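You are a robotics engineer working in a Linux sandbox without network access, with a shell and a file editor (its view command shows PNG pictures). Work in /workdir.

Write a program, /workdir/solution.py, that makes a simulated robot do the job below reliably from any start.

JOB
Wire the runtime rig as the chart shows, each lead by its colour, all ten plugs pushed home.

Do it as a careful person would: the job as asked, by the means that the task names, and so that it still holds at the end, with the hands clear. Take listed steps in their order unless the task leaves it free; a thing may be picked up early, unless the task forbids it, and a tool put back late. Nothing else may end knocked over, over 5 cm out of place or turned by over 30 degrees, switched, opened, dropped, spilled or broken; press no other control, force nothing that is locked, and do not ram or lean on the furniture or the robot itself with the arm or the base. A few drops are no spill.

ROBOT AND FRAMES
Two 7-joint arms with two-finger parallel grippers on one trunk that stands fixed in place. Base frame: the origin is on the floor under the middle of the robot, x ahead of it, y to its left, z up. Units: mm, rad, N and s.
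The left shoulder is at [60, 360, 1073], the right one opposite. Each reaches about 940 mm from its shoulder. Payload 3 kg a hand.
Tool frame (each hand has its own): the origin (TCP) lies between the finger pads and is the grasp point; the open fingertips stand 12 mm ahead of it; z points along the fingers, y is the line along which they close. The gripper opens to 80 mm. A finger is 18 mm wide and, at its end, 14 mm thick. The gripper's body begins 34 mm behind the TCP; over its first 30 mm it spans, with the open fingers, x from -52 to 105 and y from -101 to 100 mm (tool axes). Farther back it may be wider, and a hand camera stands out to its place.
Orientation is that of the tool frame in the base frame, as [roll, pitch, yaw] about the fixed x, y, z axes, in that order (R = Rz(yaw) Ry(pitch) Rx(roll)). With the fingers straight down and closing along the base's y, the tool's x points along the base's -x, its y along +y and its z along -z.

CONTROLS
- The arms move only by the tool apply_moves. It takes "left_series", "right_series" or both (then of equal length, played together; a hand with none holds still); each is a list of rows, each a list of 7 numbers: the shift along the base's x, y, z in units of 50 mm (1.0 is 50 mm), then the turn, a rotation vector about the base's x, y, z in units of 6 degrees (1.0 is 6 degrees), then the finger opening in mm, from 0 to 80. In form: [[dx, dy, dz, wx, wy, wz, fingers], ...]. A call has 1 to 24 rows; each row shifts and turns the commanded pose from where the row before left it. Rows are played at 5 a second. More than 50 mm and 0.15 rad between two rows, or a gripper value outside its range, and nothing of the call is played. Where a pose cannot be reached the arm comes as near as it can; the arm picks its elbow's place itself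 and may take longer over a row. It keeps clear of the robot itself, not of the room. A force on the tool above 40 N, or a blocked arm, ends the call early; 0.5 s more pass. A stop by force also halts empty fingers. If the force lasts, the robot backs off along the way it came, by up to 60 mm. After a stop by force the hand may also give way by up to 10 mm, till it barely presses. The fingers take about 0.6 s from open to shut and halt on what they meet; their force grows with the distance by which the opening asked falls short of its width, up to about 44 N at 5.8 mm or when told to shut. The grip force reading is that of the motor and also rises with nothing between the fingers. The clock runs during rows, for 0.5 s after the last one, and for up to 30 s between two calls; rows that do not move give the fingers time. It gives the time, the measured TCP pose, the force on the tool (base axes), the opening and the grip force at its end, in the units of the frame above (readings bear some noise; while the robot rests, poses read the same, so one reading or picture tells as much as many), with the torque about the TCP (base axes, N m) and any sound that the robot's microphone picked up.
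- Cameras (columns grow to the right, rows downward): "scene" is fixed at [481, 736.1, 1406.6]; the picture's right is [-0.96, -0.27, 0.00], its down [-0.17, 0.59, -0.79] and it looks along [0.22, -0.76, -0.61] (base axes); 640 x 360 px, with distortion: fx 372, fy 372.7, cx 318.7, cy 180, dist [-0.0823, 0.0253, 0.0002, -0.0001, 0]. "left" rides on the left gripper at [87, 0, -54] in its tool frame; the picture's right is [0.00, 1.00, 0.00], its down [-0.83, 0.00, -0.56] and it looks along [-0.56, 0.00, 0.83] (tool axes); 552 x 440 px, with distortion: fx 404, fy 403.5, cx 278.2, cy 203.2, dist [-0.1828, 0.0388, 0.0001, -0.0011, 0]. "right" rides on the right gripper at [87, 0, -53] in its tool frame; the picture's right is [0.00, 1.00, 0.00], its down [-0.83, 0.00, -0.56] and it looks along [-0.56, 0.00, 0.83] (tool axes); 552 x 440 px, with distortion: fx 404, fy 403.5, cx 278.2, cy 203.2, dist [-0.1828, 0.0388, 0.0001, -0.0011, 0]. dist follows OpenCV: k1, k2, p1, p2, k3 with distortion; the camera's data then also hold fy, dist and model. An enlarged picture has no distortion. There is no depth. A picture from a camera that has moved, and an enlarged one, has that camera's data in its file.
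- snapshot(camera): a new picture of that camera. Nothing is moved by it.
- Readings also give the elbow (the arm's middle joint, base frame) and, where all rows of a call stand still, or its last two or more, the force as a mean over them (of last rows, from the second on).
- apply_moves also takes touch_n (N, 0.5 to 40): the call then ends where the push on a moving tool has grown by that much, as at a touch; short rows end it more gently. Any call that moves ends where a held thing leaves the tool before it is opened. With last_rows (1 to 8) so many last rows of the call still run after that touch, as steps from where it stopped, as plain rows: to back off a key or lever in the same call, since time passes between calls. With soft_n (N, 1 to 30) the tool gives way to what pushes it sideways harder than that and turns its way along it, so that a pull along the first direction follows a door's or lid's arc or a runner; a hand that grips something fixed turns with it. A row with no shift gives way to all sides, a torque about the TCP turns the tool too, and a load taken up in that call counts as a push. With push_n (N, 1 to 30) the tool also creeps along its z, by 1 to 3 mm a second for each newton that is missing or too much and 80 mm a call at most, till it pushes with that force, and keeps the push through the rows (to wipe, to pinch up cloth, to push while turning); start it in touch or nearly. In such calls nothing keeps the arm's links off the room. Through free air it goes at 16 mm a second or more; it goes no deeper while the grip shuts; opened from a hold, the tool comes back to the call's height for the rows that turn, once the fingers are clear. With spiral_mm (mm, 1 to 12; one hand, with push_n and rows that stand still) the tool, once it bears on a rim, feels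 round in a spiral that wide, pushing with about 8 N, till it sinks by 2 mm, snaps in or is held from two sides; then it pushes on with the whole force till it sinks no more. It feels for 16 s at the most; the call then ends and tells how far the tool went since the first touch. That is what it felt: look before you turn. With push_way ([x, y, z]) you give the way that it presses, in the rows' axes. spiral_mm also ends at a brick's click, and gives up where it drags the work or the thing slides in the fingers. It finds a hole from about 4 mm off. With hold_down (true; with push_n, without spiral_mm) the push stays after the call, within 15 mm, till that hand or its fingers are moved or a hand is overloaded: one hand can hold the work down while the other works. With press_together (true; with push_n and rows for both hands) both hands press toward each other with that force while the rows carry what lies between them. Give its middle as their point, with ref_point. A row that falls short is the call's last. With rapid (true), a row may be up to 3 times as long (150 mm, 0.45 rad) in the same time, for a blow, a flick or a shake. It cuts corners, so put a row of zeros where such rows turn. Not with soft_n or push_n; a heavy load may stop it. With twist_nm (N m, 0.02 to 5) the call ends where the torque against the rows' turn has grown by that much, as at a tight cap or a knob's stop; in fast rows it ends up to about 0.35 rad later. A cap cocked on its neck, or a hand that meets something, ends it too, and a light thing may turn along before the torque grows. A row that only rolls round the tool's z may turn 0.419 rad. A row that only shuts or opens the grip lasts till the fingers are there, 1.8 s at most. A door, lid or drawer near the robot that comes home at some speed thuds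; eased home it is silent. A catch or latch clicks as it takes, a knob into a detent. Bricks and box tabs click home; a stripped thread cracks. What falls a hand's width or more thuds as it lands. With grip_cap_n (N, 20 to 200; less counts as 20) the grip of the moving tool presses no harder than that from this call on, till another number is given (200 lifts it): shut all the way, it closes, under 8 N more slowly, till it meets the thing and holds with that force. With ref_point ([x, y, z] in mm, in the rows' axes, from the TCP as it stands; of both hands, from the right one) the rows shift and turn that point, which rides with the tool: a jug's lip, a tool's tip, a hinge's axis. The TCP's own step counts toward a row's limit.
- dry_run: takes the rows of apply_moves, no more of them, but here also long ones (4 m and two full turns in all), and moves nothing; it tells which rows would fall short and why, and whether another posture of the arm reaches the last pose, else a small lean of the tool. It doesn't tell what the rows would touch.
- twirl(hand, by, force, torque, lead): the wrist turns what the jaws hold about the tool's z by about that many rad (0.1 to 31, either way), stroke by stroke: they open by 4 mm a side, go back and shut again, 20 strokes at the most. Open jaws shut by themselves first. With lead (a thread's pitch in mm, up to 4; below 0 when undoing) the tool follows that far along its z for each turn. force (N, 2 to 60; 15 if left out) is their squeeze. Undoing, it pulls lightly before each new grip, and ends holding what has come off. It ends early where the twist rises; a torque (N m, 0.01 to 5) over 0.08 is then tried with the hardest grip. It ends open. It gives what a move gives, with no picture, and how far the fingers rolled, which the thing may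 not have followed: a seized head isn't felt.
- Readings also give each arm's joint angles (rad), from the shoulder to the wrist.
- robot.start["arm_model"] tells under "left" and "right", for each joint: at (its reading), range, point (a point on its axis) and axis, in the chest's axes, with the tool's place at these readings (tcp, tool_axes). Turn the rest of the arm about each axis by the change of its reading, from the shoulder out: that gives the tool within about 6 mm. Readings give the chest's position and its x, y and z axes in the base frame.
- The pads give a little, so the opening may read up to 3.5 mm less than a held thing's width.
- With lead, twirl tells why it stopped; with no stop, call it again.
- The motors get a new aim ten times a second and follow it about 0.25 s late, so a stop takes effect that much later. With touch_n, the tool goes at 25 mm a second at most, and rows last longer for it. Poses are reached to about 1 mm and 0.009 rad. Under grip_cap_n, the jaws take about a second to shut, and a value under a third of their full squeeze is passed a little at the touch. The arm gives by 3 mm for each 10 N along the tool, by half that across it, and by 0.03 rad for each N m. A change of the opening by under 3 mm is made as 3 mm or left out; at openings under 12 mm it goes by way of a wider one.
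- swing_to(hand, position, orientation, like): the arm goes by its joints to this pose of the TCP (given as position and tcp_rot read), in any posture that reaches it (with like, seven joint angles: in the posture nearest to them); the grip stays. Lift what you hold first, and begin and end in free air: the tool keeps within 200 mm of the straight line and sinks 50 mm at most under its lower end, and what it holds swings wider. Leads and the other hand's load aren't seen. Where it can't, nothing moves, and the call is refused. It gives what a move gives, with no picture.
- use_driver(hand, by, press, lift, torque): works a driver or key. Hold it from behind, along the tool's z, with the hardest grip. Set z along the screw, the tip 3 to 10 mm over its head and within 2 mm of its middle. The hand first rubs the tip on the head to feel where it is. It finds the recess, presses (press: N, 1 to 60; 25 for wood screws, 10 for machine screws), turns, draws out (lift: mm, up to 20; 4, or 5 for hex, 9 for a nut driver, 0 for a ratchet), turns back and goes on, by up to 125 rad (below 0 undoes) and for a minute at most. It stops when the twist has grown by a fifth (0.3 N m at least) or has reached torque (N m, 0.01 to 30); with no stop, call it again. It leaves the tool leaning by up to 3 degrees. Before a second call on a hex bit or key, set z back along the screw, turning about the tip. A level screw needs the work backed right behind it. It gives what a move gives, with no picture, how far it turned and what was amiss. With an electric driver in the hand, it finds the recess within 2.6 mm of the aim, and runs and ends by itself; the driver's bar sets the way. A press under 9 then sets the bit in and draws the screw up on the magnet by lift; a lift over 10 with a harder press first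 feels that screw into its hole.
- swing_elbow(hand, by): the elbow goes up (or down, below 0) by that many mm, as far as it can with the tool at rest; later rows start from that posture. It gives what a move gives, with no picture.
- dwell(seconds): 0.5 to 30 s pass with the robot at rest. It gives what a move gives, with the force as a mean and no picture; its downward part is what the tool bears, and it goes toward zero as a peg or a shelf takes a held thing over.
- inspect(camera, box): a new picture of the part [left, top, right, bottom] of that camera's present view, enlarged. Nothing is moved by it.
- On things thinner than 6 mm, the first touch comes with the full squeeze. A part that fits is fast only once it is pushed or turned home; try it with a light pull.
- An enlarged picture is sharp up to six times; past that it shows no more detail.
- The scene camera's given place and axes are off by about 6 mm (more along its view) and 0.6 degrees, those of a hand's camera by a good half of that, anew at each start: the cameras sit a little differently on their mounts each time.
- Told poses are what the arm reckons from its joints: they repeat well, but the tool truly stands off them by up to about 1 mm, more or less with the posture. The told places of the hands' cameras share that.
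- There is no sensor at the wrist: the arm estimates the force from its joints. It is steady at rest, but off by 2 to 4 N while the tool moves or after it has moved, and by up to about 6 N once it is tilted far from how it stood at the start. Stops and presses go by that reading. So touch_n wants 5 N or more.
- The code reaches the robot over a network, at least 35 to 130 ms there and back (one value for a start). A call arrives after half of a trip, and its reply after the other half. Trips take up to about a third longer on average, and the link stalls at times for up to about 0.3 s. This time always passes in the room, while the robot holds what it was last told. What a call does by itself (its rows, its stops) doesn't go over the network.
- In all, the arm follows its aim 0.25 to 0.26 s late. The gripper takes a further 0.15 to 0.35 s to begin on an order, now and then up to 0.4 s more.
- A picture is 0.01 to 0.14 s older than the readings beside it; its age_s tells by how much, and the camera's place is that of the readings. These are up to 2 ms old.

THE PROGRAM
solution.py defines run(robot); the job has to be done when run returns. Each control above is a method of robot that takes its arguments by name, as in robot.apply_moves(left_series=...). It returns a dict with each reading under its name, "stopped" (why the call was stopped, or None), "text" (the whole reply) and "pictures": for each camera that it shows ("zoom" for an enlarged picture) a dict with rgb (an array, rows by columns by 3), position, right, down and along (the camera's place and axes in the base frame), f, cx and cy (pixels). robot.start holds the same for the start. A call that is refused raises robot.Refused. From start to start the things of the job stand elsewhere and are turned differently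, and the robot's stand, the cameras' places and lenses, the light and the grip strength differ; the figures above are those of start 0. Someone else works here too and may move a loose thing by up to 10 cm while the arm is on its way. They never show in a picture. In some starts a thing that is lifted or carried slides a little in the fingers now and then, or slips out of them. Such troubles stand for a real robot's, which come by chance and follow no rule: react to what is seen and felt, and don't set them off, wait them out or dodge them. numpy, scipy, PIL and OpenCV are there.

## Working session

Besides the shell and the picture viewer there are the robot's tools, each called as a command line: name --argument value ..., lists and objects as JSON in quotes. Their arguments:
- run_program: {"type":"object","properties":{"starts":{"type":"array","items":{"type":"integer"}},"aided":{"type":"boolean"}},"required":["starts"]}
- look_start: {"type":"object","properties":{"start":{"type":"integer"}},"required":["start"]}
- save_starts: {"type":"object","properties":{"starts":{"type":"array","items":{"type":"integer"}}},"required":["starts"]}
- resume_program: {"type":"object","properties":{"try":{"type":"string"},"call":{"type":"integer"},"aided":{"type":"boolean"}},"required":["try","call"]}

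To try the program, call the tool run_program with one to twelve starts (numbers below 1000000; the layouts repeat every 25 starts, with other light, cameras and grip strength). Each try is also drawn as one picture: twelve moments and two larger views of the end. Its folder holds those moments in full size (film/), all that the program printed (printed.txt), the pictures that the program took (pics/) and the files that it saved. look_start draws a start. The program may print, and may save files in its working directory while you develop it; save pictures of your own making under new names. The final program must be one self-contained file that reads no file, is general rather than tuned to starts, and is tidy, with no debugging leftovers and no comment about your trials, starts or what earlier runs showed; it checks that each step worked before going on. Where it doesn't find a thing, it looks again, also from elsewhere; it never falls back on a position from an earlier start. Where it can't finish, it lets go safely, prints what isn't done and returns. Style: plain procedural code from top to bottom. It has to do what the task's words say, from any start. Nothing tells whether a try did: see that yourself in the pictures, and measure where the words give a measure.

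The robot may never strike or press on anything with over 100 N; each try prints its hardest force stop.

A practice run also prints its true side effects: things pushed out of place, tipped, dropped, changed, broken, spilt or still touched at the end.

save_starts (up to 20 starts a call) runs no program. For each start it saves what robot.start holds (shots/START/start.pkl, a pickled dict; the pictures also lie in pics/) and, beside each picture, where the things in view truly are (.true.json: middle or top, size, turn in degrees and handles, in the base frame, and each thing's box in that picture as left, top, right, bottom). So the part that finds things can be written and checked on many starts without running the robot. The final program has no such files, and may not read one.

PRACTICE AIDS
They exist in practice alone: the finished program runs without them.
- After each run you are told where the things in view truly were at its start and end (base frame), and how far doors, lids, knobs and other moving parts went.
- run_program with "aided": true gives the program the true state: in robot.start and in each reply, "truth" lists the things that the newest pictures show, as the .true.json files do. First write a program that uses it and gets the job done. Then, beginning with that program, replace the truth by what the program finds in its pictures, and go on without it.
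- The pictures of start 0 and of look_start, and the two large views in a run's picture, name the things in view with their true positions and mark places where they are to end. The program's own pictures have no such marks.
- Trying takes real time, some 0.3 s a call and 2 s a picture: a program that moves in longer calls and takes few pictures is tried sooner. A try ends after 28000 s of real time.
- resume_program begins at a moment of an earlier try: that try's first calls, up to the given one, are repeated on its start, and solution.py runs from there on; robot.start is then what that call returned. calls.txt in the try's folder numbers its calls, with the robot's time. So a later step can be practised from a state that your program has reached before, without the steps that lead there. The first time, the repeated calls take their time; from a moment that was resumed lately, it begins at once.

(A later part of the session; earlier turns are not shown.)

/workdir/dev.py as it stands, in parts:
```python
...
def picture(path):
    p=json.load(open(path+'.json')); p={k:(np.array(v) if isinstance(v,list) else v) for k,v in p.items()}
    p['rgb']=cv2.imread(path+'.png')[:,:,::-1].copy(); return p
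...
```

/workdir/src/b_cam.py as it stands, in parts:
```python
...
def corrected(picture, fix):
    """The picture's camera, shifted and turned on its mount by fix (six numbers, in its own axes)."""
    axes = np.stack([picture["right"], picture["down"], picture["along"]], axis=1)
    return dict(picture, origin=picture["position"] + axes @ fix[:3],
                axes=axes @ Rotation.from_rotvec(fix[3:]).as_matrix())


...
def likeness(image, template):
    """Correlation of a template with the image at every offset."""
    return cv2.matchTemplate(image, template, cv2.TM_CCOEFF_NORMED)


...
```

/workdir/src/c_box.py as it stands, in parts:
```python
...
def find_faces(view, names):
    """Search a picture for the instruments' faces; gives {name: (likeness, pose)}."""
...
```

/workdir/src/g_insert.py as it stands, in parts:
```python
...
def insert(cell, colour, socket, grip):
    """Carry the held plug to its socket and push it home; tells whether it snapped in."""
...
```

```bash
cd /workdir; cat src/b_cam.py src/c_box.py
```

```text
# ---------------------------------------------------------------- cameras

def corrected(picture, fix):
    """The picture's camera, shifted and turned on its mount by fix (six numbers, in its own axes)."""
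    axes = np.stack([picture["right"], picture["down"], picture["along"]], axis=1)
    return dict(picture, origin=picture["position"] + axes @ fix[:3],
                axes=axes @ Rotation.from_rotvec(fix[3:]).as_matrix())


def project(view, points):
    """Pixels of points in the base frame."""
    local = (np.asarray(points, float) - view["origin"]) @ view["axes"]
    depth = np.maximum(local[..., 2], 1.0)
    x, y = local[..., 0] / depth, local[..., 1] / depth
    if "dist" in view:
        k1, k2, p1, p2, k3 = view["dist"]
        r = np.minimum(x * x + y * y, 1.6)
        scale = 1 + r * (k1 + r * (k2 + r * k3))
        x, y = (x * scale + 2 * p1 * x * y + p2 * (r + 2 * x * x),
                y * scale + p1 * (r + 2 * y * y) + 2 * p2 * x * y)
    return np.stack([view["f"] * x + view["cx"], view.get("fy", view["f"]) * y + view["cy"]], axis=-1)


def shows(view, point):
    pixel = project(view, point)
    return bool((pixel > 0).all() and (pixel < view["rgb"].shape[1::-1]).all())


def sample(view, points):
    """The picture's colours at a grid of points, and which of them it shows."""
    pixels = project(view, points).astype(np.float32)
    rows, columns = view["rgb"].shape[:2]
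    seen = (pixels > 0).all(-1) & (pixels[..., 0] < columns - 1) & (pixels[..., 1] < rows - 1)
    colours = cv2.remap(view["rgb"], pixels[..., 0], pixels[..., 1], cv2.INTER_LINEAR,
                        borderMode=cv2.BORDER_REPLICATE)
    return colours.astype(np.float32), seen


def plane_grid(origin, across, down, columns, rows):
    return origin + np.asarray(columns)[None, :, None] * across + np.asarray(rows)[:, None, None] * down


def likeness(image, template):
    """Correlation of a template with the image at every offset."""
    return cv2.matchTemplate(image, template, cv2.TM_CCOEFF_NORMED)


def peak(scores):
    """Row and column of the highest score, to a fraction of a cell, and that score."""
    i, j = np.unravel_index(np.argmax(scores), scores.shape)
    place = [float(i), float(j)]
    for axis, (line, k) in enumerate(((scores[:, j], i), (scores[i], j))):
        if 0 < k < len(line) - 1:
            place[axis] += 0.5 * (line[k + 1] - line[k - 1]) / max(2 * line[k] - line[k - 1] - line[k + 1], 1e-9)
    return place[0], place[1], float(scores[i, j])


# ---------------------------------------------------------------- instruments and sockets
# An instrument's pose is (x, y, yaw): the middle of its face and the way into it.

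def face_frame(pose):
    """The foot of the face's middle and the direction to the right along the face."""
    return np.array([pose[0], pose[1], TABLE_Z]), heading(pose[2] - np.pi / 2)


def socket_point(pose, name, label):
    foot, right = face_frame(pose)
    return foot + right * BOXES[name]["sockets"][label][0] + UP * (SOCKET_Z - TABLE_Z)


def face_template(name, columns, heights):
    """How the face looks from straight ahead, with lettering as plain bars."""
    box = BOXES[name]
    u, v = np.meshgrid(columns, heights)
    paint, ink = np.array(box["paint"], np.float32), np.array(box["ink"], np.float32)
    soft = abs(columns[1] - columns[0])
    image = np.tile(paint, u.shape + (1,))

    def draw(inside, colour):
        image[:] += np.clip(inside / soft + 0.5, 0, 1)[..., None] * (np.array(colour, np.float32) - image)

    def bar(middle, width, low, high, colour):
        draw(np.minimum(width / 2 - abs(u - middle), np.minimum(v - low, high - v)), colour)

    lettering = 0.55 * paint + 0.45 * ink
    bar(0, box["title"], box["size"][2] - 17, box["size"][2] - 6, lettering)
    if box["display"]:
        bar(0, 87, 71.5, 88, (18, 30, 20))
    for place, kind, label_width in box["sockets"].values():
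        bar(place, label_width, 55.5, 65.5, lettering)
        for radius, colour in SOCKET_RINGS[kind]:
            draw(radius - np.hypot(u - place, v - (SOCKET_Z - TABLE_Z)), colour)
    return image


def unshaded(image):
    """An image's pattern without its lighting: each column less its mean and its slope."""
    image = np.log(cv2.GaussianBlur(image, (0, 0), 1.0) + 20)
    ramp = np.linspace(-1, 1, len(image), dtype=np.float32)[:, None, None]
    return image - image.mean(axis=0) - ramp * (image * ramp).sum(axis=0) / (ramp ** 2).sum()


def find_faces(view, names):
    """Search a picture for the instruments' faces; gives {name: (likeness, pose)}."""
    heights = np.arange(106, 20, -2.0)
    columns = np.arange(-340, 340, 2.0)
    spans = {n: np.arange(-BOXES[n]["size"][0] / 2 + 3, BOXES[n]["size"][0] / 2 - 2, 2.0) for n in names}
    rows = {n: heights < BOXES[n]["size"][2] - 3 for n in names}
    templates = {n: unshaded(face_template(n, spans[n], heights[rows[n]])) for n in names}
    best = {n: (0.0, None) for n in names}
    for yaw in np.radians(np.arange(-24, 25, 8)):
        for x in np.arange(560, 920, 3.0):
            foot, right = face_frame((x, view["origin"][1], yaw))
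            strip, seen = sample(view, plane_grid(foot, right, UP, columns, heights))
            for n in names:
                width = len(spans[n])
                scores = likeness(unshaded(strip[rows[n]]), templates[n])[0]
                scores *= seen[-1, :1 - width] & seen[-1, width - 1:]
                k = int(np.argmax(scores))
                if scores[k] > best[n][0]:
                    middle = foot + right * (columns[k] - spans[n][0])
                    best[n] = (float(scores[k]), np.array([middle[0], middle[1], yaw]))

    def unlikeness(trial, n):
        foot, right = face_frame(trial * [1, 1, 0.02])
        patch = sample(view, plane_grid(foot, right, UP, spans[n], heights[rows[n]]))[0]
        return -likeness(unshaded(patch), templates[n])[0, 0]

    for n, (score, pose) in best.items():
        if score > 0:
            first = pose / [1, 1, 0.02]
            fit = minimize(unlikeness, first, args=(n,), method="Nelder-Mead",
                           options=dict(initial_simplex=first + 2 * np.eye(4, 3), xatol=0.1, fatol=1e-3))
            best[n] = (-fit.fun, fit.x * [1, 1, 0.02])
    return best


def find_socket(view, pose, name, label, reach):
    """A socket's middle, sought within reach of where the pose puts it, or None."""
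    place, kind, _ = BOXES[name]["sockets"][label]
    disc_shows = np.linalg.norm(np.subtract(SOCKET_RINGS[kind][0][1], BOXES[name]["paint"])) > 30
    step, half, rise = 0.25, 11.0 if disc_shows else 6.0, 5.0
    span, columns, rows = [np.arange(-half - more, half + more + step / 2, step) for more in (0, reach, rise)]
    template = cv2.GaussianBlur(face_template(name, place + span, SOCKET_Z - TABLE_Z - span), (0, 0), 1.5)
    right = face_frame(pose)[1]
    best, point = SOCKET_LIKENESS, None
    for depth in np.arange(-reach, reach + 0.1, 3.0):
        middle = socket_point(pose, name, label) + heading(pose[2]) * depth
        patch, seen = sample(view, plane_grid(middle, right, -UP, columns, rows))
        scores = likeness(cv2.GaussianBlur(patch, (0, 0), 1.0), template)
        row, column, score = peak(scores)
        i, j = int(row), int(column)
        if score > best and 0 < i < scores.shape[0] - 1 and 0 < j < scores.shape[1] - 1 \
                and seen[i:i + len(span), j:j + len(span)].all():
            ray = middle + right * (column * step - reach) - UP * (row * step - rise) - view["origin"]
            best, point = score, view["origin"] + ray * (SOCKET_Z - view["origin"][2]) / ray[2]
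    return point


def face_yaw(view, pose, name):
    """An instrument's yaw, from the direction in which its foot makes the sharpest line on the bench."""
    half = BOXES[name]["size"][0] / 2 - 8
    span, depths = np.arange(-half, half), np.arange(-14, 14, 0.25)
    yaws, sharpness = pose[2] + np.radians(np.arange(-6, 6.1, 0.25)), []
    for yaw in yaws:
        foot, right = face_frame((pose[0], pose[1], yaw))
        strip, seen = sample(view, plane_grid(foot, right, heading(yaw), span, depths))
        steps = np.diff(np.log(strip + 5), axis=0)[:, seen.all(axis=0)]
        sharpness.append((steps.mean(axis=1) ** 2).sum() if steps.shape[1] > 40 else 0.0)
    index = int(np.argmax(sharpness))
    return yaws[index] if 0 < index < len(yaws) - 1 else pose[2]


def sight_sockets(cell, view, name, reach):
    """The open sockets of an instrument that a picture shows: {label: point}."""
    pose = cell["boxes"][name]
    points = {label: find_socket(view, pose, name, label, reach) for label in BOXES[name]["sockets"]
              if (name, label) not in cell["plugged"] and shows(view, socket_point(pose, name, label))}
    return {label: point for label, point in points.items() if point is not None}


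def follow_box(cell, view, name):
    """Bring an instrument's pose up to date, as pushes make it slide; gives the sockets seen."""
    points = sight_sockets(cell, view, name, 18)
    if points:
        pose = cell["boxes"][name]
        pose = np.r_[pose[:2], face_yaw(view, pose, name)]
        shift = np.median([point - socket_point(pose, name, label) for label, point in points.items()], axis=0)
        cell["boxes"][name] = pose + shift * [1, 1, 0]
    return points


def calibrate(cell, sightings):
    """Fit the instruments' poses and the cameras' mounts to sightings of sockets; gives the misfits."""
    first = np.concatenate([cell["boxes"][name] for name in BOXES] + [np.zeros(6) for _ in HANDS])
    spread = np.array([15, 15, 0.03] * len(BOXES) + [4, 4, 7, 0.008, 0.008, 0.008] * len(HANDS))

    def unpack(values):
        poses, fixes = np.split(values, [3 * len(BOXES)])
        return dict(zip(BOXES, poses.reshape(-1, 3))), dict(zip(HANDS, fixes.reshape(-1, 6)))

    def misfit(steps):
        poses, fixes = unpack(first + steps * spread)
        return np.concatenate([project(corrected(s["view"], fixes[s["view"]["hand"]]),
                                       socket_point(poses[s["name"]], s["name"], s["label"])) - s["pixel"]
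                               for s in sightings] + [0.7 * steps])

    fit = least_squares(misfit, np.zeros(len(first)), loss="soft_l1", f_scale=1.5)
    cell["boxes"], cell["fix"] = unpack(first + fit.x * spread)
    return np.abs(fit.fun[:2 * len(sightings)]).reshape(-1, 2).max(axis=1)
```

```bash
cd /workdir; cat src/d_plug.py src/e_survey.py
```

```text
# ---------------------------------------------------------------- loose plugs
# A plug's pose is (x, y, yaw): the middle of its body and the way its pin points.

def hidden_pixels(cell, view):
    """Where the fingers, the instruments and the plugs in them cover the bench in a hand's picture."""
    hulls = [corners(origin, axes, *zip(np.array(low) - 1.5, np.array(high) + 1.5))
             for origin, axes, low, high in solids(cell)]
    half = view["opening"] / 2
    for side in (-1, 1):
        hulls.append(np.vstack([corners(*view["tool"], (-10, 10), side * (half + np.array([-1, 16])), (13, -7)),
                                corners(*view["tool"], (-11, 11), side * (half + np.array([8, 34])), (-28,))]))
    hidden = np.zeros(view["rgb"].shape[:2], np.uint8)
    for hull in hulls:
        mixed = (hull[:, None, None] + np.linspace(0, 1, 5)[:, None] * (hull[None, :, None] - hull[:, None, None]))
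        pixels = np.clip(project(view, mixed.reshape(-1, 3)), -4000, 4000).astype(np.int32)
        cv2.fillConvexPoly(hidden, cv2.convexHull(pixels), 255)
    return hidden


def bench_map(cell, view):
    """The bench from above, a cell a millimetre: how much each cell looks like each tint."""
    height = view["origin"][2] - TABLE_Z
    steps = np.arange(-int(0.85 * height), int(0.85 * height) + 1)
    corner = np.r_[view["origin"][:2].round() + steps[0], TABLE_Z + 6]
    grid = plane_grid(corner, heading(0), heading(np.pi / 2), steps - steps[0], steps - steps[0])
    colours, seen = sample(view, grid)
    seen &= sample(dict(view, rgb=hidden_pixels(cell, view)), grid)[0] == 0
    greyish = seen & (colours[..., 0] < 1.4 * colours[..., 2])
    usual = np.median(colours[greyish], axis=0) if greyish.any() else np.full(3, 128.0)
    colours[~seen] = usual
    near, wide = [cv2.medianBlur(colours.astype(np.uint8), size) + 2.0 for size in (45, 91)]
    tint = np.log((colours + 2) / np.where(near.mean(-1, keepdims=True) > 0.8 * wide.mean(-1, keepdims=True), near, 0.8 * wide))
    unusual = np.log(wide / (usual + 2))
    beyond = cv2.dilate(((np.ptp(unusual, axis=-1) > 0.25) | (unusual.mean(-1) < -0.6)).astype(np.uint8), np.ones((9, 9)))
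    weights = {}
    for name, typical in TINTS.items():
        off = tint - np.array(typical, np.float32)
        brighter = off.mean(-1)
        colourful = np.ptp(typical) > 0.5
        distance = ((off - brighter[..., None]) ** 2).sum(-1) + (0.3 if colourful else 1.5) * brighter ** 2
        weights[name] = np.exp(-np.minimum(distance / 0.04, 60))
    total = sum(weights.values())
    layers = {name: (weight / total * seen).astype(np.float32) for name, weight in weights.items()}
    layers["black"] *= np.clip(tint.mean(-1) / TINTS["black"][0], 0, 1)
    return dict(layers, corner=corner[:2], doubt=np.where(seen, 0.12 * beyond, 0.7).astype(np.float32))


def map_values(bench, layer, points):
    cells = (points[..., :2] - bench["corner"]).astype(np.float32)
    return cv2.remap(layer, cells[..., 0], cells[..., 1], cv2.INTER_LINEAR)


def plug_outline(colour, along, across):
    """How far inside a plug's outline these places lie, reckoned from the middle of its body."""
    behind = -BODY / 2 - along
    body = np.minimum(BODY / 2 - abs(along), PLUGS[colour][0] - abs(across))
    tail = np.minimum(np.interp(behind, (0, BOOT), (3.7, 2.2)) - abs(across), BODY / 2 - along)
    return np.maximum(body, tail)


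def plug_weights(colour, along, across):
    """Weights that sum a tint's layer to 1 over a plug, and to less over anything longer or thinner."""
    depth = plug_outline(colour, along, across)
    weights = np.clip(2 * depth, -1, 1) * (depth > -4) * (along > -BODY / 2 - BOOT - 8)
    weights *= np.where((abs(along) > BODY / 2) & (depth < 0) & (abs(across) > 2), 2.5, 1.0)
    weights *= np.where((abs(across) < 2) & (depth > 0), 0.5, 1.0)
    return (weights / weights[weights > 0].sum()).astype(np.float32)


def plug_grid(pose, along, across):
    return plane_grid(np.r_[pose[:2], 0], heading(pose[2]), heading(pose[2] + np.pi / 2), along, across)


def distinct(plugs):
    """The plugs, the clearest first, without those that repeat a clearer one."""
    kept = []
    for plug in sorted(plugs, key=lambda found: -found["likeness"]):
        if all(np.linalg.norm(plug["pose"][:2] - other["pose"][:2]) > 9 for other in kept):
            kept.append(plug)
    return kept


def find_plugs(bench, colour):
    """Poses of the loose plugs of a colour, the clearest first."""
    others = sum(bench[name] for name in WIRING if name not in (colour, "black"))
    cables = cv2.morphologyEx(others, cv2.MORPH_TOPHAT, cv2.getStructuringElement(cv2.MORPH_ELLIPSE, (9, 9)))
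    layers = bench[colour] + 0.7 * cables, np.maximum(bench[colour], bench["doubt"])
    coarse = [cv2.blur(layer, (3, 3))[::2, ::2] for layer in layers]
    x, y = np.meshgrid(np.arange(-38.0, 39), np.arange(-38.0, 39))
    yaws, scores = np.radians(np.arange(0, 360, 12)), []
    for yaw in yaws:
        weights = plug_weights(colour, x * np.cos(yaw) + y * np.sin(yaw), y * np.cos(yaw) - x * np.sin(yaw))
        weights = 4 * cv2.blur(weights, (2, 2))[::2, ::2]
        scores.append(cv2.filter2D(coarse[0], -1, weights.clip(0)) + cv2.filter2D(coarse[1], -1, weights.clip(None, 0)))
    best, best_yaw = np.max(scores, axis=0), yaws[np.argmax(scores, axis=0)]
    along, across = np.arange(-36, 20, 0.5), np.arange(-10, 10.1, 0.5)
    weights = plug_weights(colour, *np.meshgrid(along, across))

    def unlikeness(trial):
        points = plug_grid(trial * [1, 1, 0.05], along, across)
        return -(weights * np.where(weights > 0, *[map_values(bench, layer, points) for layer in layers])).sum()

    plugs = []
    for _ in range(5):
        row, column = np.unravel_index(np.argmax(best), best.shape)
        if best[row, column] < 0.65 * PLUG_LIKENESS:
            break
        cv2.circle(best, (int(column), int(row)), 6, 0, -1)
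        starts = [np.r_[bench["corner"] + (2 * column, 2 * row), (best_yaw[row, column] + flip) / 0.05]
                  for flip in (0, np.pi)]
        fits = [minimize(unlikeness, first, method="Nelder-Mead",
                         options=dict(initial_simplex=first + np.eye(4, 3), xatol=0.1, fatol=1e-3)) for first in starts]
        fit, reverse = sorted(fits, key=lambda found: found.fun)
        if -fit.fun > PLUG_LIKENESS and reverse.fun - fit.fun > 0.08:
            plugs.append(dict(colour=colour, pose=np.r_[fit.x[:2], wrap(fit.x[2] * 0.05)], likeness=-fit.fun))
    return distinct(plugs)


# ---------------------------------------------------------------- survey

def overview(cell, hand, y, nearer=0.0):
    """Bring a hand high over the bench at y and take a picture."""
    face = min(cell["boxes"].values(), key=lambda pose: abs(pose[1] - y))
    place = np.array([face[0] - 210 + nearer, max(y, cell["wall"] + 230), 950])
    if make_room(cell, hand) and travel(cell, hand, place, grip_axes(0.1 if hand == "left" else -0.1)):
        return look(cell, hand)
    return None


def survey(cell):
    """Find the four instruments, and from their sockets how the hands' cameras really sit."""
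    views = []
    for hand, names in HANDS.items():
        side = 1 if hand == "left" else -1
        axes = turn([0, 1, 0], -0.25) @ np.diag([-1.0, 1.0, -1.0])
        for x, y in ((500, 190), (560, 270), (560, 130), (460, 300), (620, 200)):
            missing = [name for name in names if name not in cell["boxes"]]
            if missing and glide(cell, hand, np.array([x, side * y - 25.0, 1030]), axes, 80, stride=40):
                views.append(look(cell, hand))
                faces = find_faces(views[-1], missing)
                log("faces", {n: round(f[0], 2) for n, f in faces.items()})  #D
                cell["boxes"].update({name: pose for name, (score, pose) in faces.items() if score > FACE_LIKENESS})
    if len(cell["boxes"]) < len(BOXES):
        return False
    cell["wall"] = cell["boxes"]["logger"][1] - WALL_BEYOND_LOGGER
    for hand in ("right", "left"):
        views += [overview(cell, hand, cell["boxes"][name][1], nearer=25) for name in HANDS[hand]]
    views = [view for view in views if view is not None]
    for reach in (18, 6):
        sightings = [dict(view=view, name=name, label=label, pixel=project(view, point)) for view in views
                     for name in BOXES for label, point in sight_sockets(cell, view, name, reach).items()]
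        if len(sightings) < 12:
            return False
        misfit = calibrate(cell, sightings)
        views = [corrected(view, cell["fix"][view["hand"]]) for view in views]
    log("calibrated", len(sightings), round(misfit.max(), 2), {n: p * [1, 1, 57.3] for n, p in cell["boxes"].items()})  #D
    for view in views[-4:]:
        bench = bench_map(cell, view)
        for colour in WIRING:
            if colour not in cell["last_seen"] and bench[colour].sum() > 1500:
                plugs = [plug for plug in find_plugs(bench, colour) if plug["likeness"] > CLEAR_LIKENESS]
                if len(plugs) == 2:
                    cell["last_seen"][colour] = np.mean([plug["pose"][1] for plug in plugs])
    return np.median(misfit) < 1.5


def open_sockets(cell, colour):
    return [socket for socket in WIRING[colour] if socket not in cell["plugged"]]


def socket_place(cell, socket):
    return socket_point(cell["boxes"][socket[0]], *socket)


def nearer_hand(y):
    return "left" if y > 0 else "right"


def check_box(cell, view, name):
    """See that an instrument stands where it did, and search the picture for it if it does not."""
    middle = face_frame(cell["boxes"][name])[0] + UP * 75
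    unplugged = any((name, label) not in cell["plugged"] for label in BOXES[name]["sockets"])
    if unplugged and not follow_box(cell, view, name) and shows(view, middle):
        score, pose = find_faces(view, [name])[name]
        log("BOX SEARCH", name, score, pose, true_box(name))  #D
        if score > FACE_LIKENESS:
            cell["boxes"][name] = pose
            follow_box(cell, view, name)


def misses_at(cell, plug):
    """How often a try at this very place has failed."""
    return sum(np.linalg.norm(pose[:2] - plug["pose"][:2]) < 6 for pose in cell["misses"])


def seek(cell, colour):
    """Look for a lead's loose plugs: where they were seen last, then along the whole bench."""
    wanted = len(open_sockets(cell, colour))
    first = cell["last_seen"].get(colour, np.mean([socket_place(cell, socket)[1] for socket in WIRING[colour]]))
    right_end, left_end = cell["boxes"]["logger"][1] - 60, cell["boxes"]["supply"][1] + 90
    stands = ((0, 10), (90, 60), (-90, 60), (0, -70), (0, 110), (250, 0), (-250, 0), (420, 0), (-420, 0))
    plugs = []
    for count, (shift, nearer) in enumerate(stands):
        y = float(np.clip(first + shift, right_end, left_end))
        view = overview(cell, nearer_hand(y), y, nearer)
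        if view is None:
            continue
        for name, _ in open_sockets(cell, colour):
            check_box(cell, view, name)
        bench = bench_map(cell, view)
        found = [dict(plug, bench=bench, likeness=plug["likeness"] - 0.06 * misses_at(cell, plug))
                 for plug in find_plugs(bench, colour)]
        plugs = distinct(plugs + found)[:wanted]
        keep("seek", view=view, colour=colour, cell=cell)  #D
        log("seek", colour, round(y), show(found), "true", true_plugs(colour))  #D
        clear = sum(plug["likeness"] > CLEAR_LIKENESS for plug in plugs)
        if clear == wanted or (clear and count >= 2) or (plugs and count >= 4):
            break
    return plugs
```

```bash
cd /workdir; cat src/f_grip.py
```

```text
# ---------------------------------------------------------------- taking a plug
# A grip has a hand, the fingers' tilt, how far behind the plug's shoulder the TCP lies (back),
# the hand's turn against the plug (skew), the opening on the way down and a cost.

def grip_height(tilt):
    """The TCP's height at which the fingertips just clear the bench."""
    return TABLE_Z + 1.2 + 12 * np.cos(tilt) + 9 * np.sin(tilt)


def grasp_pose(pose, grip):
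    place = np.r_[pose[:2], grip_height(grip["tilt"])] + heading(pose[2]) * (BODY / 2 - grip["back"])
    return place, grip_axes(pose[2] + grip["skew"], grip["tilt"])


def expected_shoulder(colour, grip):
    """Where the held plug's shoulder should lie from the TCP: ahead, to the left, up."""
    return np.array([grip["back"], 0, TABLE_Z + PLUGS[colour][0] + 0.2 - grip.get("height", grip_height(grip["tilt"]))])


def home_pose(point, yaw, grip, shoulder):
    """The tool's pose that puts the held plug's shoulder on a socket."""
    frame = turn(UP, yaw) @ turn([1, 0, 0], grip["roll"])
    return point - frame @ shoulder, grip_axes(yaw, grip["tilt"], grip["roll"])


def hand_gap(cell, pos, rot, opening, rises=(0,)):
    points = pos + hand_points(opening) @ rot.T
    return clearance(cell, np.vstack([points + UP * rise for rise in rises]))


def covered_area(plug, points):
    """How many of these points, a square millimetre each, show something other than the plug itself."""
    bench = plug["bench"]
    local = (points - np.r_[plug["pose"][:2], 0]) @ turn(UP, plug["pose"][2])
    other = plug_outline(plug["colour"], local[..., 0], local[..., 1]) < -1.5
    things = sum(map_values(bench, bench[name], points) * (0.6 if name == "black" else 1) for name in WIRING)
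    return things * other


def clutter(plug, pose, grip):
    """The area of other things where the fingertips come down and, counting more, between them."""
    reach, half = 5 if grip["tilt"] > 0.2 else 10, grip["opening"] / 2
    along, across = np.arange(-reach, reach + 1.0), np.arange(-half - 15, half + 15.5)
    place = np.r_[grasp_pose(pose, grip)[0][:2], pose[2] + grip["skew"]]
    area = covered_area(plug, plug_grid(place, along + 2 * (grip["tilt"] > 0.2), across))
    return float(area.sum(axis=1) @ np.where(abs(across) < half, 1.6, 1.0))


def leans_back(cell, yaw, tilt):
    """Whether a hand turned and tilted like this has its wrist on the robot's side of the instruments."""
    return tilt == 0 or abs(wrap(yaw - np.mean([pose[2] for pose in cell["boxes"].values()]))) < 1.6


def grasp_options(cell, plug, tilt, back, skews):
    """The ways to take a plug with this tilt and at this place along it, with their costs."""
    options = []
    for skew in np.radians(skews):
        if not leans_back(cell, plug["pose"][2] + skew, tilt):
            continue
        slant = abs(np.arctan(np.tan(skew)))
        least = (2 * PLUGS[plug["colour"]][0] + 18 * np.sin(slant)) / np.cos(slant) + 6.5
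        for more in (0, 6, 15):
            grip = dict(tilt=tilt, back=back, skew=skew, opening=least + more)
            gap = hand_gap(cell, *grasp_pose(plug["pose"], grip), grip["opening"], (0, 20))
            if gap > 4:
                cost = 8 * slant + 0.05 * abs(more - 6) + 0.3 * max(0, 10 - gap) + 0.08 * clutter(plug, plug["pose"], grip)
                options.append(dict(grip, cost=cost))
    return options


def with_hands(options, hands, y):
    """The options for each of these hands, the cheapest first; the far hand costs more."""
    far = {"left": max(0, -y) / 40, "right": max(0, y) / 40}
    return sorted((dict(option, hand=hand, cost=option["cost"] + far[hand]) for option in options for hand in hands),
                  key=lambda option: option["cost"])


def reachable(cell, hand, pos, rot, second):
    return posture(cell, hand, pos, rot) is not None and posture(cell, hand, pos + second, rot) is not None


def plan_grip(cell, plug, socket, hands=HANDS):
    """The best grip that both takes the plug from the bench and fits at the socket, or None."""
    point, yaw = socket_place(cell, socket), cell["boxes"][socket[0]][2]
    options = []
    for tilt, back in [(t, b) for t in np.radians((44, 38, 32)) for b in (23, 26, 20)]:
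        fits = []
        for roll in np.radians((0, 7, -7, 14, -14)):
            grip = dict(tilt=tilt, back=back, roll=roll)
            gap = hand_gap(cell, *home_pose(point, yaw, grip, expected_shoulder(plug["colour"], grip)), 20)
            fits.append((6 * abs(roll) + max(0, 5 - gap) + 99 * (gap < 1.5), roll))
        cost, roll = min(fits)
        cost += 8 * (TILT - tilt) + 0.15 * abs(back - 23)
        if cost < 50:
            options += [dict(grip, roll=roll, cost=grip["cost"] + cost)
                        for grip in grasp_options(cell, plug, tilt, back, (0, 10, -10, 20, -20, 32, -32))]
    refused = set()
    for grip in with_hands(options, hands, (point[1] + plug["pose"][1]) / 2):
        hand, key = grip["hand"], (grip["hand"], grip["tilt"], grip["skew"])
        if key not in refused and key[:2] not in refused:
            home = home_pose(point, yaw, grip, expected_shoulder(plug["colour"], grip))
            if not reachable(cell, hand, *home, UP * 25 - heading(yaw) * 55):
                refused.add(key[:2])
            elif reachable(cell, hand, *grasp_pose(plug["pose"], grip), UP * 60):
                return grip
            refused.add(key)
    return None


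def free_spots(cell, plug, socket):
    """Places before a socket to lay a plug down, the freest first: (cost, x, y)."""
    yaw = cell["boxes"][socket[0]][2]
    anchors = [socket_place(cell, other) - heading(yaw) * (BODY + BOOT)
               for other in WIRING[plug["colour"]] if other in cell["plugged"]]
    spots = []
    for depth, aside in [(d, a) for d in (85, 110, 135) for a in range(-100, 101, 20)]:
        pose = np.r_[(socket_place(cell, socket) + turn(UP, yaw) @ (-depth, aside, 0))[:2], yaw]
        tail = np.r_[pose[:2], TABLE_Z] - heading(yaw) * (BODY / 2 + BOOT)
        if all(np.linalg.norm(tail - anchor) < CABLE_REACH - 15 for anchor in anchors):
            area = covered_area(plug, plug_grid(pose, np.arange(-25.0, 30), np.arange(-30.0, 31))).sum()
            spots.append((0.01 * area + 0.015 * abs(aside) + 0.01 * np.linalg.norm(pose[:2] - plug["pose"][:2]), *pose[:2]))
    return sorted(spots)


def plan_shift(cell, plug, socket, spots, hands=HANDS):
    """A grip that only takes a plug to a free spot and turns it toward its socket, or None."""
    yaw = cell["boxes"][socket[0]][2]
    options = []
    for tilt, back in [(t, b) for t in np.radians((44, 22, 0)) for b in (15, 4, 26, 36)]:
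        skews = [skew + flip for skew in (0, 20, -20, 40, -40, 55, -55) for flip in (0, 180)]
        options += [dict(grip, cost=grip["cost"] + 0.08 * abs(back - 15) + 1.5 * (abs(grip["skew"]) > 2))
                    for grip in grasp_options(cell, plug, tilt, back, skews)]
    best, tested = None, set()
    for grip in with_hands(options, hands, plug["pose"][1]):
        hand, key = grip["hand"], (grip["hand"], grip["tilt"], grip["skew"])
        if key in tested or (best is not None and grip["cost"] > best["cost"]):
            continue
        tested.add(key)
        if not reachable(cell, hand, *grasp_pose(plug["pose"], grip), UP * 60):
            continue
        held = dict(grip, skew=np.pi * (abs(grip["skew"]) > 2))
        aims = sorted((cost + 5 * abs(off), x, y, yaw + off) for cost, x, y in spots[:6]
                      for off in np.radians((0, 30, -30, 60, -60, 90, -90)))
        for cost, *aim in aims:
            if best is not None and grip["cost"] + cost >= best["cost"]:
                break
            pos, rot = grasp_pose(np.array(aim), held)
            if leans_back(cell, aim[2] + held["skew"], grip["tilt"]) and hand_gap(cell, pos, rot, OPENING, (0, 20)) > 6 \
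                    and reachable(cell, hand, pos, rot, UP * 60):
                best = dict(grip, cost=grip["cost"] + cost, aim=(pos, rot))
    return best


def holds_plug(cell, hand, colour):
    return -3.0 < cell["now"][hand + "_gripper_width"] - 2 * PLUGS[colour][0] < 0.5


def let_go(cell, hand):
    """Open the fingers and draw them back and up."""
    opening = max(cell["now"][hand + "_gripper_width"] + 9, 20)
    set_fingers(cell, hand, opening)
    pos, rot = cell["aim"][hand]
    glide(cell, hand, pos + UP * 35 - rot[:, 2] * 25, rot, opening)


def look_closely(cell, plug, grip):
    """Bring the hand over a plug and find the plug again from there; None if it is not there."""
    hand = grip["hand"]
    pos, rot = grasp_pose(plug["pose"], grip)
    if not make_room(cell, hand):
        return None
    set_fingers(cell, hand, 56)
    if not travel(cell, hand, pos + UP * HOVER, rot):
        return None
    view = look(cell, hand)
    bench = bench_map(cell, view)
    found = find_plugs(bench, plug["colour"])
    keep("close", view=view, colour=plug["colour"], cell=cell)  #D
    log("close", show(found), "true", true_plugs(plug["colour"]))  #D
    for other in found:
        if np.linalg.norm(other["pose"][:2] - plug["pose"][:2]) < 10 and abs(wrap(other["pose"][2] - plug["pose"][2])) < 0.3:
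            return dict(other, bench=bench)
    return None


def close_on(cell, plug, grip):
    """Lower the fingers round a plug and shut them; tells whether they got low enough to do so."""
    hand = grip["hand"]
    pos, rot = grasp_pose(plug["pose"], grip)
    if Rotation.from_matrix(rot @ tool_pose(cell, hand)[1].T).magnitude() > 0.1 \
            and not travel(cell, hand, pos + UP * HOVER, rot):
        return False
    glide(cell, hand, pos + UP * (HOVER - 5), rot, grip["opening"], rest=1)
    if not glide(cell, hand, pos + UP * 16, rot, grip["opening"], stride=12):
        return False
    glide(cell, hand, pos, rot, grip["opening"], stride=5, touch_n=14)
    log("down", tool_pose(cell, hand)[0] - pos, cell["now"][hand + "_force"], bool(cell["now"]["stopped"]))  #D
    if tool_pose(cell, hand)[0][2] > pos[2] + 4.5:
        return False
    glide(cell, hand, pos, rot, grip["opening"])
    set_fingers(cell, hand, 0)
    grip["height"] = tool_pose(cell, hand)[0][2]
    log("shut", cell["now"][hand + "_gripper_width"], cell["now"][hand + "_force"], round(grip["height"] - pos[2], 1))  #D
    return True


def lift(cell, hand, height):
    pos, rot = cell["aim"][hand]
    return glide(cell, hand, np.r_[pos[:2], height], rot, 0, stride=15)


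def held_points(grip):
    """Points along a held plug, in the tool frame."""
    way = -1 if abs(grip["skew"]) > 2 else 1
    return np.array([(way * (grip["back"] + ahead), 0, -14) for ahead in range(-18, 15, 8)]) @ grip_axes(0, grip["tilt"])


def lay_down(cell, grip):
    """Lower the held plug to the bench and let it go."""
    pos, rot = cell["aim"][grip["hand"]]
    low = np.r_[pos[:2], grip_height(grip["tilt"]) + 1.5]
    if pos[2] > low[2] + 20:
        glide(cell, grip["hand"], low + UP * 16, rot, 0, stride=12)
    glide(cell, grip["hand"], low, rot, 0, stride=5, touch_n=8)
    let_go(cell, grip["hand"])
```

```bash
cd /workdir; cat src/g_insert.py src/h_main.py foot/dev.py dev.py t4.py km.py
```

```text
# ---------------------------------------------------------------- plugging in

def edge(profile, places, low, high):
    """Where between low and high a line of colours changes most."""
    smooth = cv2.GaussianBlur(profile[None], (0, 0), 1.0)[0]
    change = np.linalg.norm(np.gradient(smooth, axis=0), axis=1) * ((places > low) & (places < high))
    return np.interp(peak(change[None])[1], np.arange(len(places)), places)


def measure_shoulder(cell, view, colour, grip):
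    """Where the held plug's shoulder lies from the TCP: at the height of the grasp, and by its apparent width."""
    radius, pin_radius, _ = PLUGS[colour]
    pos, rot = view["tool"]
    frame = rot @ grip_axes(0, grip["tilt"]).T
    base = pos + frame[:, 2] * expected_shoulder(colour, grip)[2]
    zoom = look(cell, grip["hand"], (view, corners(base, frame, (8, 42), (-16, 16), (0,))))
    along, across = np.arange(10, 38, 0.05), np.arange(-10, 10, 0.05)
    patch = sample(zoom, plane_grid(base, frame[:, 1], frame[:, 0], across, along))[0]
    strips = (abs(across) > pin_radius + 0.9) & (abs(across) < radius - 0.9)
    ahead = edge(patch[:, strips].mean(axis=1), along, 12, 36)
    profile = patch[(along > max(ahead - 6, 16.5)) & (along < max(ahead - 0.8, 17))].mean(axis=0)
    right, left = edge(profile, across, -radius - 2, -radius + 1.5), edge(profile, across, radius - 1.5, radius + 2)
    apparent = base + frame[:, 0] * ahead + frame[:, 1] * (left + right) / 2
    scaled = zoom["origin"] + (apparent - zoom["origin"]) * 2.003 * radius / (left - right)
    log("shoulder", (apparent - pos) @ frame, (scaled - pos) @ frame, "true", [np.r_[(np.r_[p[:3]] + heading(np.radians(p[3])) * (21 - PLUGS[colour][2] / 2) - pos) @ frame, p[3] - np.degrees(np.arctan2(frame[1, 0], frame[0, 0])), p[4] - 90] for p in true_plugs(colour, True) if np.linalg.norm(p[:3] - pos) < 35])  #D
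    keep("hand", view=zoom, colour=colour, grip=grip)  #D
    return (apparent - pos) @ frame, (scaled - pos) @ frame


def push_home(cell, hand, home, way, pin):
    """Push in short steps, feeling for the hole if the pin meets its rim; tells whether the plug snapped in."""
    idle = np.array(cell["now"][hand + "_force"])
    searched = False
    aside = np.zeros(3)
    for _ in range(32):
        pos, rot = cell["aim"][hand]
        glide(cell, hand, pos + way * 2.0 + 0.15 * (aside - aside.clip(-4, 4)), rot, 0)
        depth = (tool_pose(cell, hand)[0] - home) @ way + pin
        load = cell["now"][hand + "_force"] - idle
        force = -load @ way
        aside = load + force * way
        log(f"   push {depth:.1f} F {force:.1f}", load, tool_pose(cell, hand)[0] - home, "snap" in cell["now"]["text"], bool(cell["now"]["stopped"]))  #D
        if "snap" not in cell["now"]["text"] and force > 7 and depth < 2.0 and not searched:
            searched = True
            cell["now"] = cell["robot"].apply_moves(**{hand + "_series": [[0] * 7] * 2}, push_n=10, spiral_mm=6,
                                                    push_way=list(way))
            cell["aim"][hand] = tool_pose(cell, hand)
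            aside = np.zeros(3)
            log("   spiral", tool_pose(cell, hand)[0] - home, str(cell["now"]["stopped"])[30:110])  #D
            if "snap" not in cell["now"]["text"] and (cell["aim"][hand][0] - home) @ way + pin < 2.0:
                return False
        elif "snap" not in cell["now"]["text"] and (cell["now"]["stopped"] or force > 36 or depth > pin + 20):
            return False
        if "snap" in cell["now"]["text"]:
            return True
    return False


def insert(cell, colour, socket, grip):
    """Carry the held plug to its socket and push it home; tells whether it snapped in."""
    hand, pin = grip["hand"], PLUGS[colour][2]
    name, label = socket
    shoulder = expected_shoulder(colour, grip)
    for attempt in range(3):
        yaw = cell["boxes"][name][2]
        home, rot = home_pose(socket_place(cell, socket), yaw, grip, shoulder)
        before = home - heading(yaw) * (pin + STAND_OFF)
        if attempt == 0 and not travel(cell, hand, np.r_[before[:2], CARRY_Z], rot, held_points(grip)):
            return False
        if not glide(cell, hand, before, rot, 0, stride=15) or not holds_plug(cell, hand, colour):
            log("LOST", cell["now"][hand + "_gripper_width"], cell["now"]["stopped"])  #D
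            return False
        view = look(cell, hand)
        keep("socket", view=view, socket=socket, cell=cell)  #D
        shoulder = measure_shoulder(cell, view, colour, grip)[attempt % 2]
        point = follow_box(cell, view, name).get(label)
        log("socket", socket, point, cell["boxes"][name] * [1, 1, 57.3], true_box(name), "force", cell["now"][hand + "_force"])  #D
        if point is None:
            return False
        yaw = cell["boxes"][name][2]
        home, rot = home_pose(point, yaw, grip, shoulder)
        mouth = home - heading(yaw) * (pin + 4)
        glide(cell, hand, mouth, rot, 0, stride=12)
        glide(cell, hand, 2 * mouth - tool_pose(cell, hand)[0], rot, 0)
        if push_home(cell, hand, home, heading(yaw), pin):
            return True
        log("NO SNAP")  #D
        pos, rot = cell["aim"][hand]
        glide(cell, hand, pos - heading(yaw) * ((pos - mouth) @ heading(yaw) + 6), rot, 0, stride=8)
    return False


# ---------------------------------------------------------------- the job

def pairings(cell, colour, plugs):
    """Pairs of plug and socket, the one that disturbs the lead's other end least first."""
    sockets = open_sockets(cell, colour)
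    if len(plugs) == 1:
        return [(plugs[0], min(sockets, key=lambda socket: abs(socket_place(cell, socket)[1] - plugs[0]["pose"][1])))]
    left, right = sorted(plugs, key=lambda plug: -plug["pose"][1])
    spreads = (socket_place(cell, sockets[0])[1] - right["pose"][1], left["pose"][1] - socket_place(cell, sockets[1])[1])
    costs = [max(spread - 80, 3 * (80 - spread)) for spread in spreads]
    pairs = [(left, sockets[0]), (right, sockets[1])]
    return pairs if costs[0] < costs[1] else pairs[::-1]


def shift_plug(cell, plug, socket):
    """Move an awkward plug to a free spot before its socket; tells whether it was moved."""
    spots = free_spots(cell, plug, socket)
    grip = plan_shift(cell, plug, socket, spots)
    log("SHIFT", show([plug]), show(grip))  #D
    plug = grip and look_closely(cell, plug, grip)
    grip = plug and plan_shift(cell, plug, socket, spots, [grip["hand"]])
    if not grip:
        return False
    hand, (pos, rot) = grip["hand"], grip["aim"]
    if not close_on(cell, plug, grip) or cell["now"][hand + "_gripper_width"] < 1.5:
        let_go(cell, hand)
        return False
    moved = lift(cell, hand, pos[2] + 35) and travel(cell, hand, pos + UP * 35, rot, held_points(grip))
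    lay_down(cell, grip)
    cell["last_seen"][plug["colour"]] = pos[1]
    return moved


def plug_in(cell, plug, socket, grip):
    """Take a plug and push it home; tells whether it snapped in."""
    hand, colour = grip["hand"], plug["colour"]
    plug = look_closely(cell, plug, grip)
    grip = plug and (plan_grip(cell, plug, socket, [hand]) or grip)
    if not grip:
        return False
    log("replan", show(grip))  #D
    if not close_on(cell, plug, grip) or not holds_plug(cell, hand, colour):
        let_go(cell, hand)
        return False
    if lift(cell, hand, CARRY_Z) and holds_plug(cell, hand, colour) and insert(cell, colour, socket, grip):
        let_go(cell, hand)
        cell["plugged"][socket] = colour
        log("PLUGGED", colour, socket, cell["now"]["time"])  #D
        return True
    if cell["now"][hand + "_gripper_width"] > 1.5:
        lay_down(cell, grip)
    else:
        let_go(cell, hand)
    return False


def work_on(cell, colour):
    """Do the next thing that a lead needs: plug one end in, or first lay it out for that."""
    checkpoint(cell)  #D
    plugs = seek(cell, colour)
    if not plugs:
        return
    choices = []
    for rank, (plug, socket) in enumerate(pairings(cell, colour, plugs)):
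        grip = plan_grip(cell, plug, socket)
        log("plan", colour, socket, show([plug]), show(grip))  #D
        cost = (grip["cost"] if grip else 2 * AWKWARD) + AWKWARD / 2 * misses_at(cell, plug)
        choices.append((cost + 3 * rank, rank, cost, plug, socket, grip))
    *_, cost, plug, socket, grip = min(choices)
    cell["last_seen"][colour] = np.mean([other["pose"][1] for other in plugs if other is not plug] or [plug["pose"][1]])
    if cost > AWKWARD and (grip is None or misses_at(cell, plug) % 2 == 0):
        done = shift_plug(cell, plug, socket)
    else:
        done = plug_in(cell, plug, socket, grip)
    if not done:
        log("MISS")  #D
        cell["misses"].append(plug["pose"])


def run(robot):
    cell = new_cell(robot)
    cell = restore(cell)  #D
    if not cell["boxes"] and not survey(cell):
        print("Nothing is wired: the instruments were not found.")
        return
    for _ in range(2):
        for colour in ("red", "black", "yellow", "white", "green"):
            for _ in range(6):
                if open_sockets(cell, colour):
                    work_on(cell, colour)
    for hand in ("right", "left"):  #D
        for name in HANDS[hand]:  #D
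            keep("final", view=overview(cell, hand, cell["boxes"][name][1], 100), cell=cell, name=name)  #D
    for hand in HANDS:
        park(cell, hand)
    for colour in WIRING:
        for name, label in open_sockets(cell, colour):
            print(f"Not done: the {colour} lead is not plugged into {label} on the {name}.")


# ---- development aids
import pickle as _pk, copy as _cp, os as _os
np.set_printoptions(precision=1, suppress=True, linewidth=250)
_D = dict(truth=[], kept=[], log=open("log.txt", "w"), calls=0, cells={})
def log(*a):
    print(f"[{_D['calls']}]", *[str(x).replace("array","").replace("np.float64","").replace("  "," ") for x in a], file=_D["log"], flush=True)
def show(x):
    if isinstance(x, list): return [np.r_[p["pose"] * [1, 1, 57.3], 100 * p["likeness"]].round(1).tolist() for p in x]
    return x and {k: v if isinstance(v, str) else v[0].round().tolist() if k == "aim" else round(float(v), 2) for k, v in x.items()}
def _slim(cell): return _cp.deepcopy({k: v for k, v in cell.items() if k not in ("robot", "now")})
def keep(tag, **k):
    if k.get("view") is None: return
    if "cell" in k: k["cell"] = _slim(k["cell"])
    k["view"] = dict(k["view"], rgb=cv2.imencode(".png", k["view"]["rgb"])[1])
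    _D["kept"].append(dict(k, tag=tag, truth=_D["truth"], call=_D["calls"]))
def checkpoint(cell): _D["cells"][_D["calls"]] = _slim(cell); log("-- checkpoint")
def restore(cell):
    if RESUME is None: return cell
    cells = _pk.load(open(f"/workdir/runs/{RESUME[0]}/cells.pkl", "rb")); _D["calls"] = RESUME[1]
    return dict(cell, **cells[RESUME[1]])
def true_plugs(colour, raw=False):
    T = [t for t in _D["truth"] if t["name"] == colour + " plug"]
    if raw:
        return [np.r_[t["centre"], (t["yaw"] + 270) % 360 - 180, t["tilt"]] for t in T]
    return [np.r_[np.array(t["centre"]) + heading(np.radians(t["yaw"] + 90)) * (6 - PLUGS[colour][2] / 2), (t["yaw"] + 270) % 360 - 180, t["tilt"] - 90].round().astype(int).tolist() for t in T]
def true_box(name):
    return [np.r_[(np.array(t["centre"]) - heading(np.radians(t["yaw"] + 90)) * t["size"][1] / 2)[:2], t["yaw"] + 90] for t in _D["truth"]
            if t["name"] == dict(supply="bench supply", driver="driver box", sphere="light sphere", logger="runtime logger")[name]]
class _Spy:
    def __init__(s, r): s._r = r; s.start = r.start; s.Refused = r.Refused
    def __getattr__(s, n):
        def f(**k):
            r = getattr(s._r, n)(**k)
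            _D["calls"] += 1
            if r.get("pictures"): _D["truth"] = r.get("truth") or []
            if r.get("stopped") and "touch_n" not in k and "spiral_mm" not in k: log("!! STOP", n, r["stopped"][:120])
            for l in r["text"].split("\n"):
                if l.startswith("heard") and l != "heard: snap": log("!!", l)
            return r
        return f
_run = run
def run(robot):
    try:
        _run(_Spy(robot))
    finally:
        _pk.dump(_D["kept"], open("kept.pkl", "wb")); _pk.dump(_D["cells"], open("cells.pkl", "wb"))
RESUME = None
import glob,json,pickle,time,os
for _f in sorted(glob.glob('/workdir/src/*.py')): exec(compile(open(_f).read(),_f,'exec'))
def load(s): return pickle.load(open(f'/workdir/shots/{s}/start.pkl','rb'))
def save(n,im): cv2.imwrite(n,np.ascontiguousarray(np.clip(im,0,255).astype(np.uint8)[:,:,::-1]))
def truth_start(s):
    T={}
    for c in ['scene','left','right']:
        for t in json.load(open(f'/workdir/shots/{s}/pics/000_{c}.true.json'))['things']: T[(t['name'],tuple(t['centre']))]=t
    return list(T.values())
BN={'bench supply':'supply','driver box':'driver','light sphere':'sphere','runtime logger':'logger'}
def true_face(t):
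    y=np.radians(t['yaw']+90); return np.r_[(np.array(t['centre'])-heading(y)*t['size'][1]/2)[:2],y]
np.set_printoptions(precision=2,suppress=True,linewidth=200)
def surveys():
    for f in sorted(glob.glob('/workdir/runs/*/survey.pkl'),key=lambda f:(f.split('/')[-2][:3],int(f.split('start')[1].split('/')[0]))):
        yield f.split('/')[-2],pickle.load(open(f,'rb'))
def picture(path):
    p=json.load(open(path+'.json')); p={k:(np.array(v) if isinstance(v,list) else v) for k,v in p.items()}
    p['rgb']=cv2.imread(path+'.png')[:,:,::-1].copy(); return p
def hand_view(path,opening=40,fix=np.zeros(6)):
    v=corrected(picture(path),fix)
    cam=np.array([[0,1,0],[-.83,0,-.56],[-.56,0,.83]]).T
    u,_,w=np.linalg.svd(np.stack([v['right'],v['down'],v['along']],1)@np.linalg.inv(cam)); rot=u@w
    return dict(v,tool=(v['position']-rot@np.array([87,0,-54]),rot),opening=opening)
SC=[]
def kept(pattern,tag):
    for f in sorted(glob.glob(f'/workdir/runs/{pattern}/kept.pkl')):
        for k in pickle.load(open(f,'rb')):
            if k['tag']==tag and 'view' in k and k['view']['rgb'].ndim<3:
                k['view']['rgb']=cv2.imdecode(k['view']['rgb'],1); k['run']=f.split('/')[-2]; yield k
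def log(*a): pass
def keep(*a,**k): pass
from dev import *
for f in sorted(glob.glob('/workdir/runs/013_start7/pics/*right.png'))[1:3]:
    v=corrected(picture(f[:-4]),np.zeros(6)); t=time.time(); print(find_faces(v,['sphere','logger']),time.time()-t)
for run,S in surveys():
    T={BN[t['name']]:true_face(t) for s in S for t in s['truth'] if t['name'] in BN}; out=[]
    for s in S[:2]:
        r=find_faces(corrected(s['pic'],np.zeros(6)),list(BOXES))
        for n,(sc,p) in r.items():
            e=np.hypot(*(p-T[n])[:2]) if n in T else -1
            out.append(f"{n[:3]}{'*' if n in HANDS[s['hand']] else ''} {sc:.2f}/{e:.0f}")
    print(run[4:],' '.join(out))
# km.py RUN COLS SCALE call[:tag] ... -> montage of kept views in tmp/a.png
import sys; from dev import *
run,cols,scale=sys.argv[1],int(sys.argv[2]),float(sys.argv[3]); ims=[]
K=pickle.load(open(f'/workdir/runs/{run}/kept.pkl','rb'))
for a in sys.argv[4:]:
    c,_,tag=a.partition(':')
    for k in K:
        if (c=='' or abs(k['call']-int(c))<=(1 if tag else 0)) and (not tag or k['tag']==tag):
            im=cv2.resize(cv2.imdecode(k['view']['rgb'],1),(int(552*scale),int(440*scale)),interpolation=cv2.INTER_AREA)
            cv2.putText(im,f"{k['call']} {k['tag']}",(4,14),0,.5,(255,255,0),1); ims.append(im)
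while len(ims)%cols: ims.append(ims[0]*0)
save('/workdir/tmp/a.png',np.vstack([np.hstack(ims[i:i+cols]) for i in range(0,len(ims),cols)]))
```

View /workdir/start0/pics/000_scene.png

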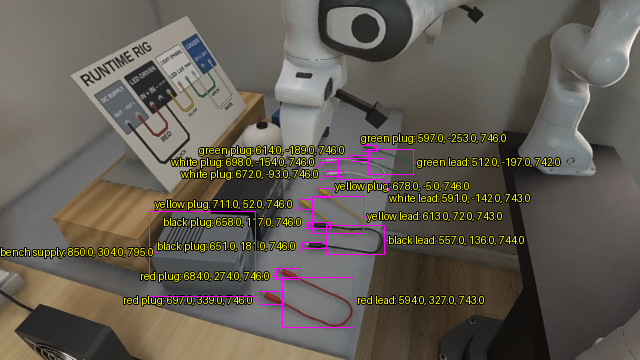

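```bash
cd /workdir; cat > tmp/prof.py <<'EOF'
import sys; sys.path.insert(0,'/workdir')
from dev import *
import cProfile,pstats
f=sorted(glob.glob('/workdir/runs/013_start7/pics/*right.png'))[1]
v=corrected(picture(f[:-4]),np.zeros(6))
pr=cProfile.Profile(); pr.enable(); r=find_faces(v,['sphere','logger']); pr.disable(); print(r)
pstats.Stats(pr).sort_stats('tottime').print_stats(6)
EOF
timeout 300 python3 -u tmp/prof.py | tail -20; nproc; uptime
```

```text
{'sphere': (np.float64(0.8798561096191406), array([766.82, -65.24,  -0.01])), 'logger': (np.float64(0.9145523905754089), array([ 786.38, -233.93,    0.  ]))}
         107121 function calls in 40.574 seconds

   Ordered by: internal time
   List reduced from 124 to 6 due to restriction <6>

   ncalls  tottime  percall  cumtime  percall filename:lineno(function)
     1765   37.266    0.021   37.266    0.021 {matchTemplate}
      925    0.762    0.001    0.904    0.001 /workdir/src/b_cam.py:10(project)
     1767    0.467    0.000    1.048    0.001 /workdir/src/c_box.py:39(unshaded)
     6320    0.332    0.000    0.332    0.000 {method 'reduce' of 'numpy.ufunc' objects}
        1    0.314    0.314   40.574   40.574 /workdir/src/c_box.py:46(find_faces)
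     1767    0.291    0.000    0.291    0.000 {GaussianBlur}


2
 19:58:18 up  2:55,  0 users,  load average: 0.83, 0.93, 0.82
```

```bash
cd /workdir; python3 - <<'EOF'
p='src/b_cam.py'; s=open(p).read()
old=s[s.index('def likeness'):s.index('def peak')]
new='''def likeness(image, template):
    """Correlation of a colour template with the image at every offset, each less its mean colour."""
    rows, columns = template.shape[:2]
    template = template - template.mean(axis=(0, 1))
    product = sum(cv2.matchTemplate(*pair, cv2.TM_CCORR) for pair in zip(cv2.split(image), cv2.split(template)))
    sums, squares = [table[rows:, columns:] - table[:-rows, columns:] - table[rows:, :-columns] + table[:-rows, :-columns]
                     for table in cv2.integral2(image, sdepth=cv2.CV_64F)]
    variance = (squares - sums ** 2 / (rows * columns)).sum(axis=-1)
    return product / np.sqrt(np.maximum(variance, 1e-6) * (template ** 2).sum())


'''
open(p,'w').write(s.replace(old,new))
EOF
timeout 300 python3 -u tmp/prof.py | tail -20
```

```text
{'sphere': (np.float64(0.8798560560765005), array([766.82, -65.24,  -0.01])), 'logger': (np.float64(0.9145523511725404), array([ 786.38, -233.93,    0.  ]))}
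         154776 function calls in 7.319 seconds

   Ordered by: internal time
   List reduced from 128 to 6 due to restriction <6>

   ncalls  tottime  percall  cumtime  percall filename:lineno(function)
     5295    2.643    0.000    2.643    0.000 {matchTemplate}
      925    0.833    0.001    0.981    0.001 /workdir/src/b_cam.py:10(project)
    11615    0.532    0.000    0.532    0.000 {method 'reduce' of 'numpy.ufunc' objects}
     1767    0.488    0.000    1.123    0.001 /workdir/src/c_box.py:39(unshaded)
     1765    0.378    0.000    0.378    0.000 {integral2}
     3530    0.359    0.000    0.359    0.000 {split}
```

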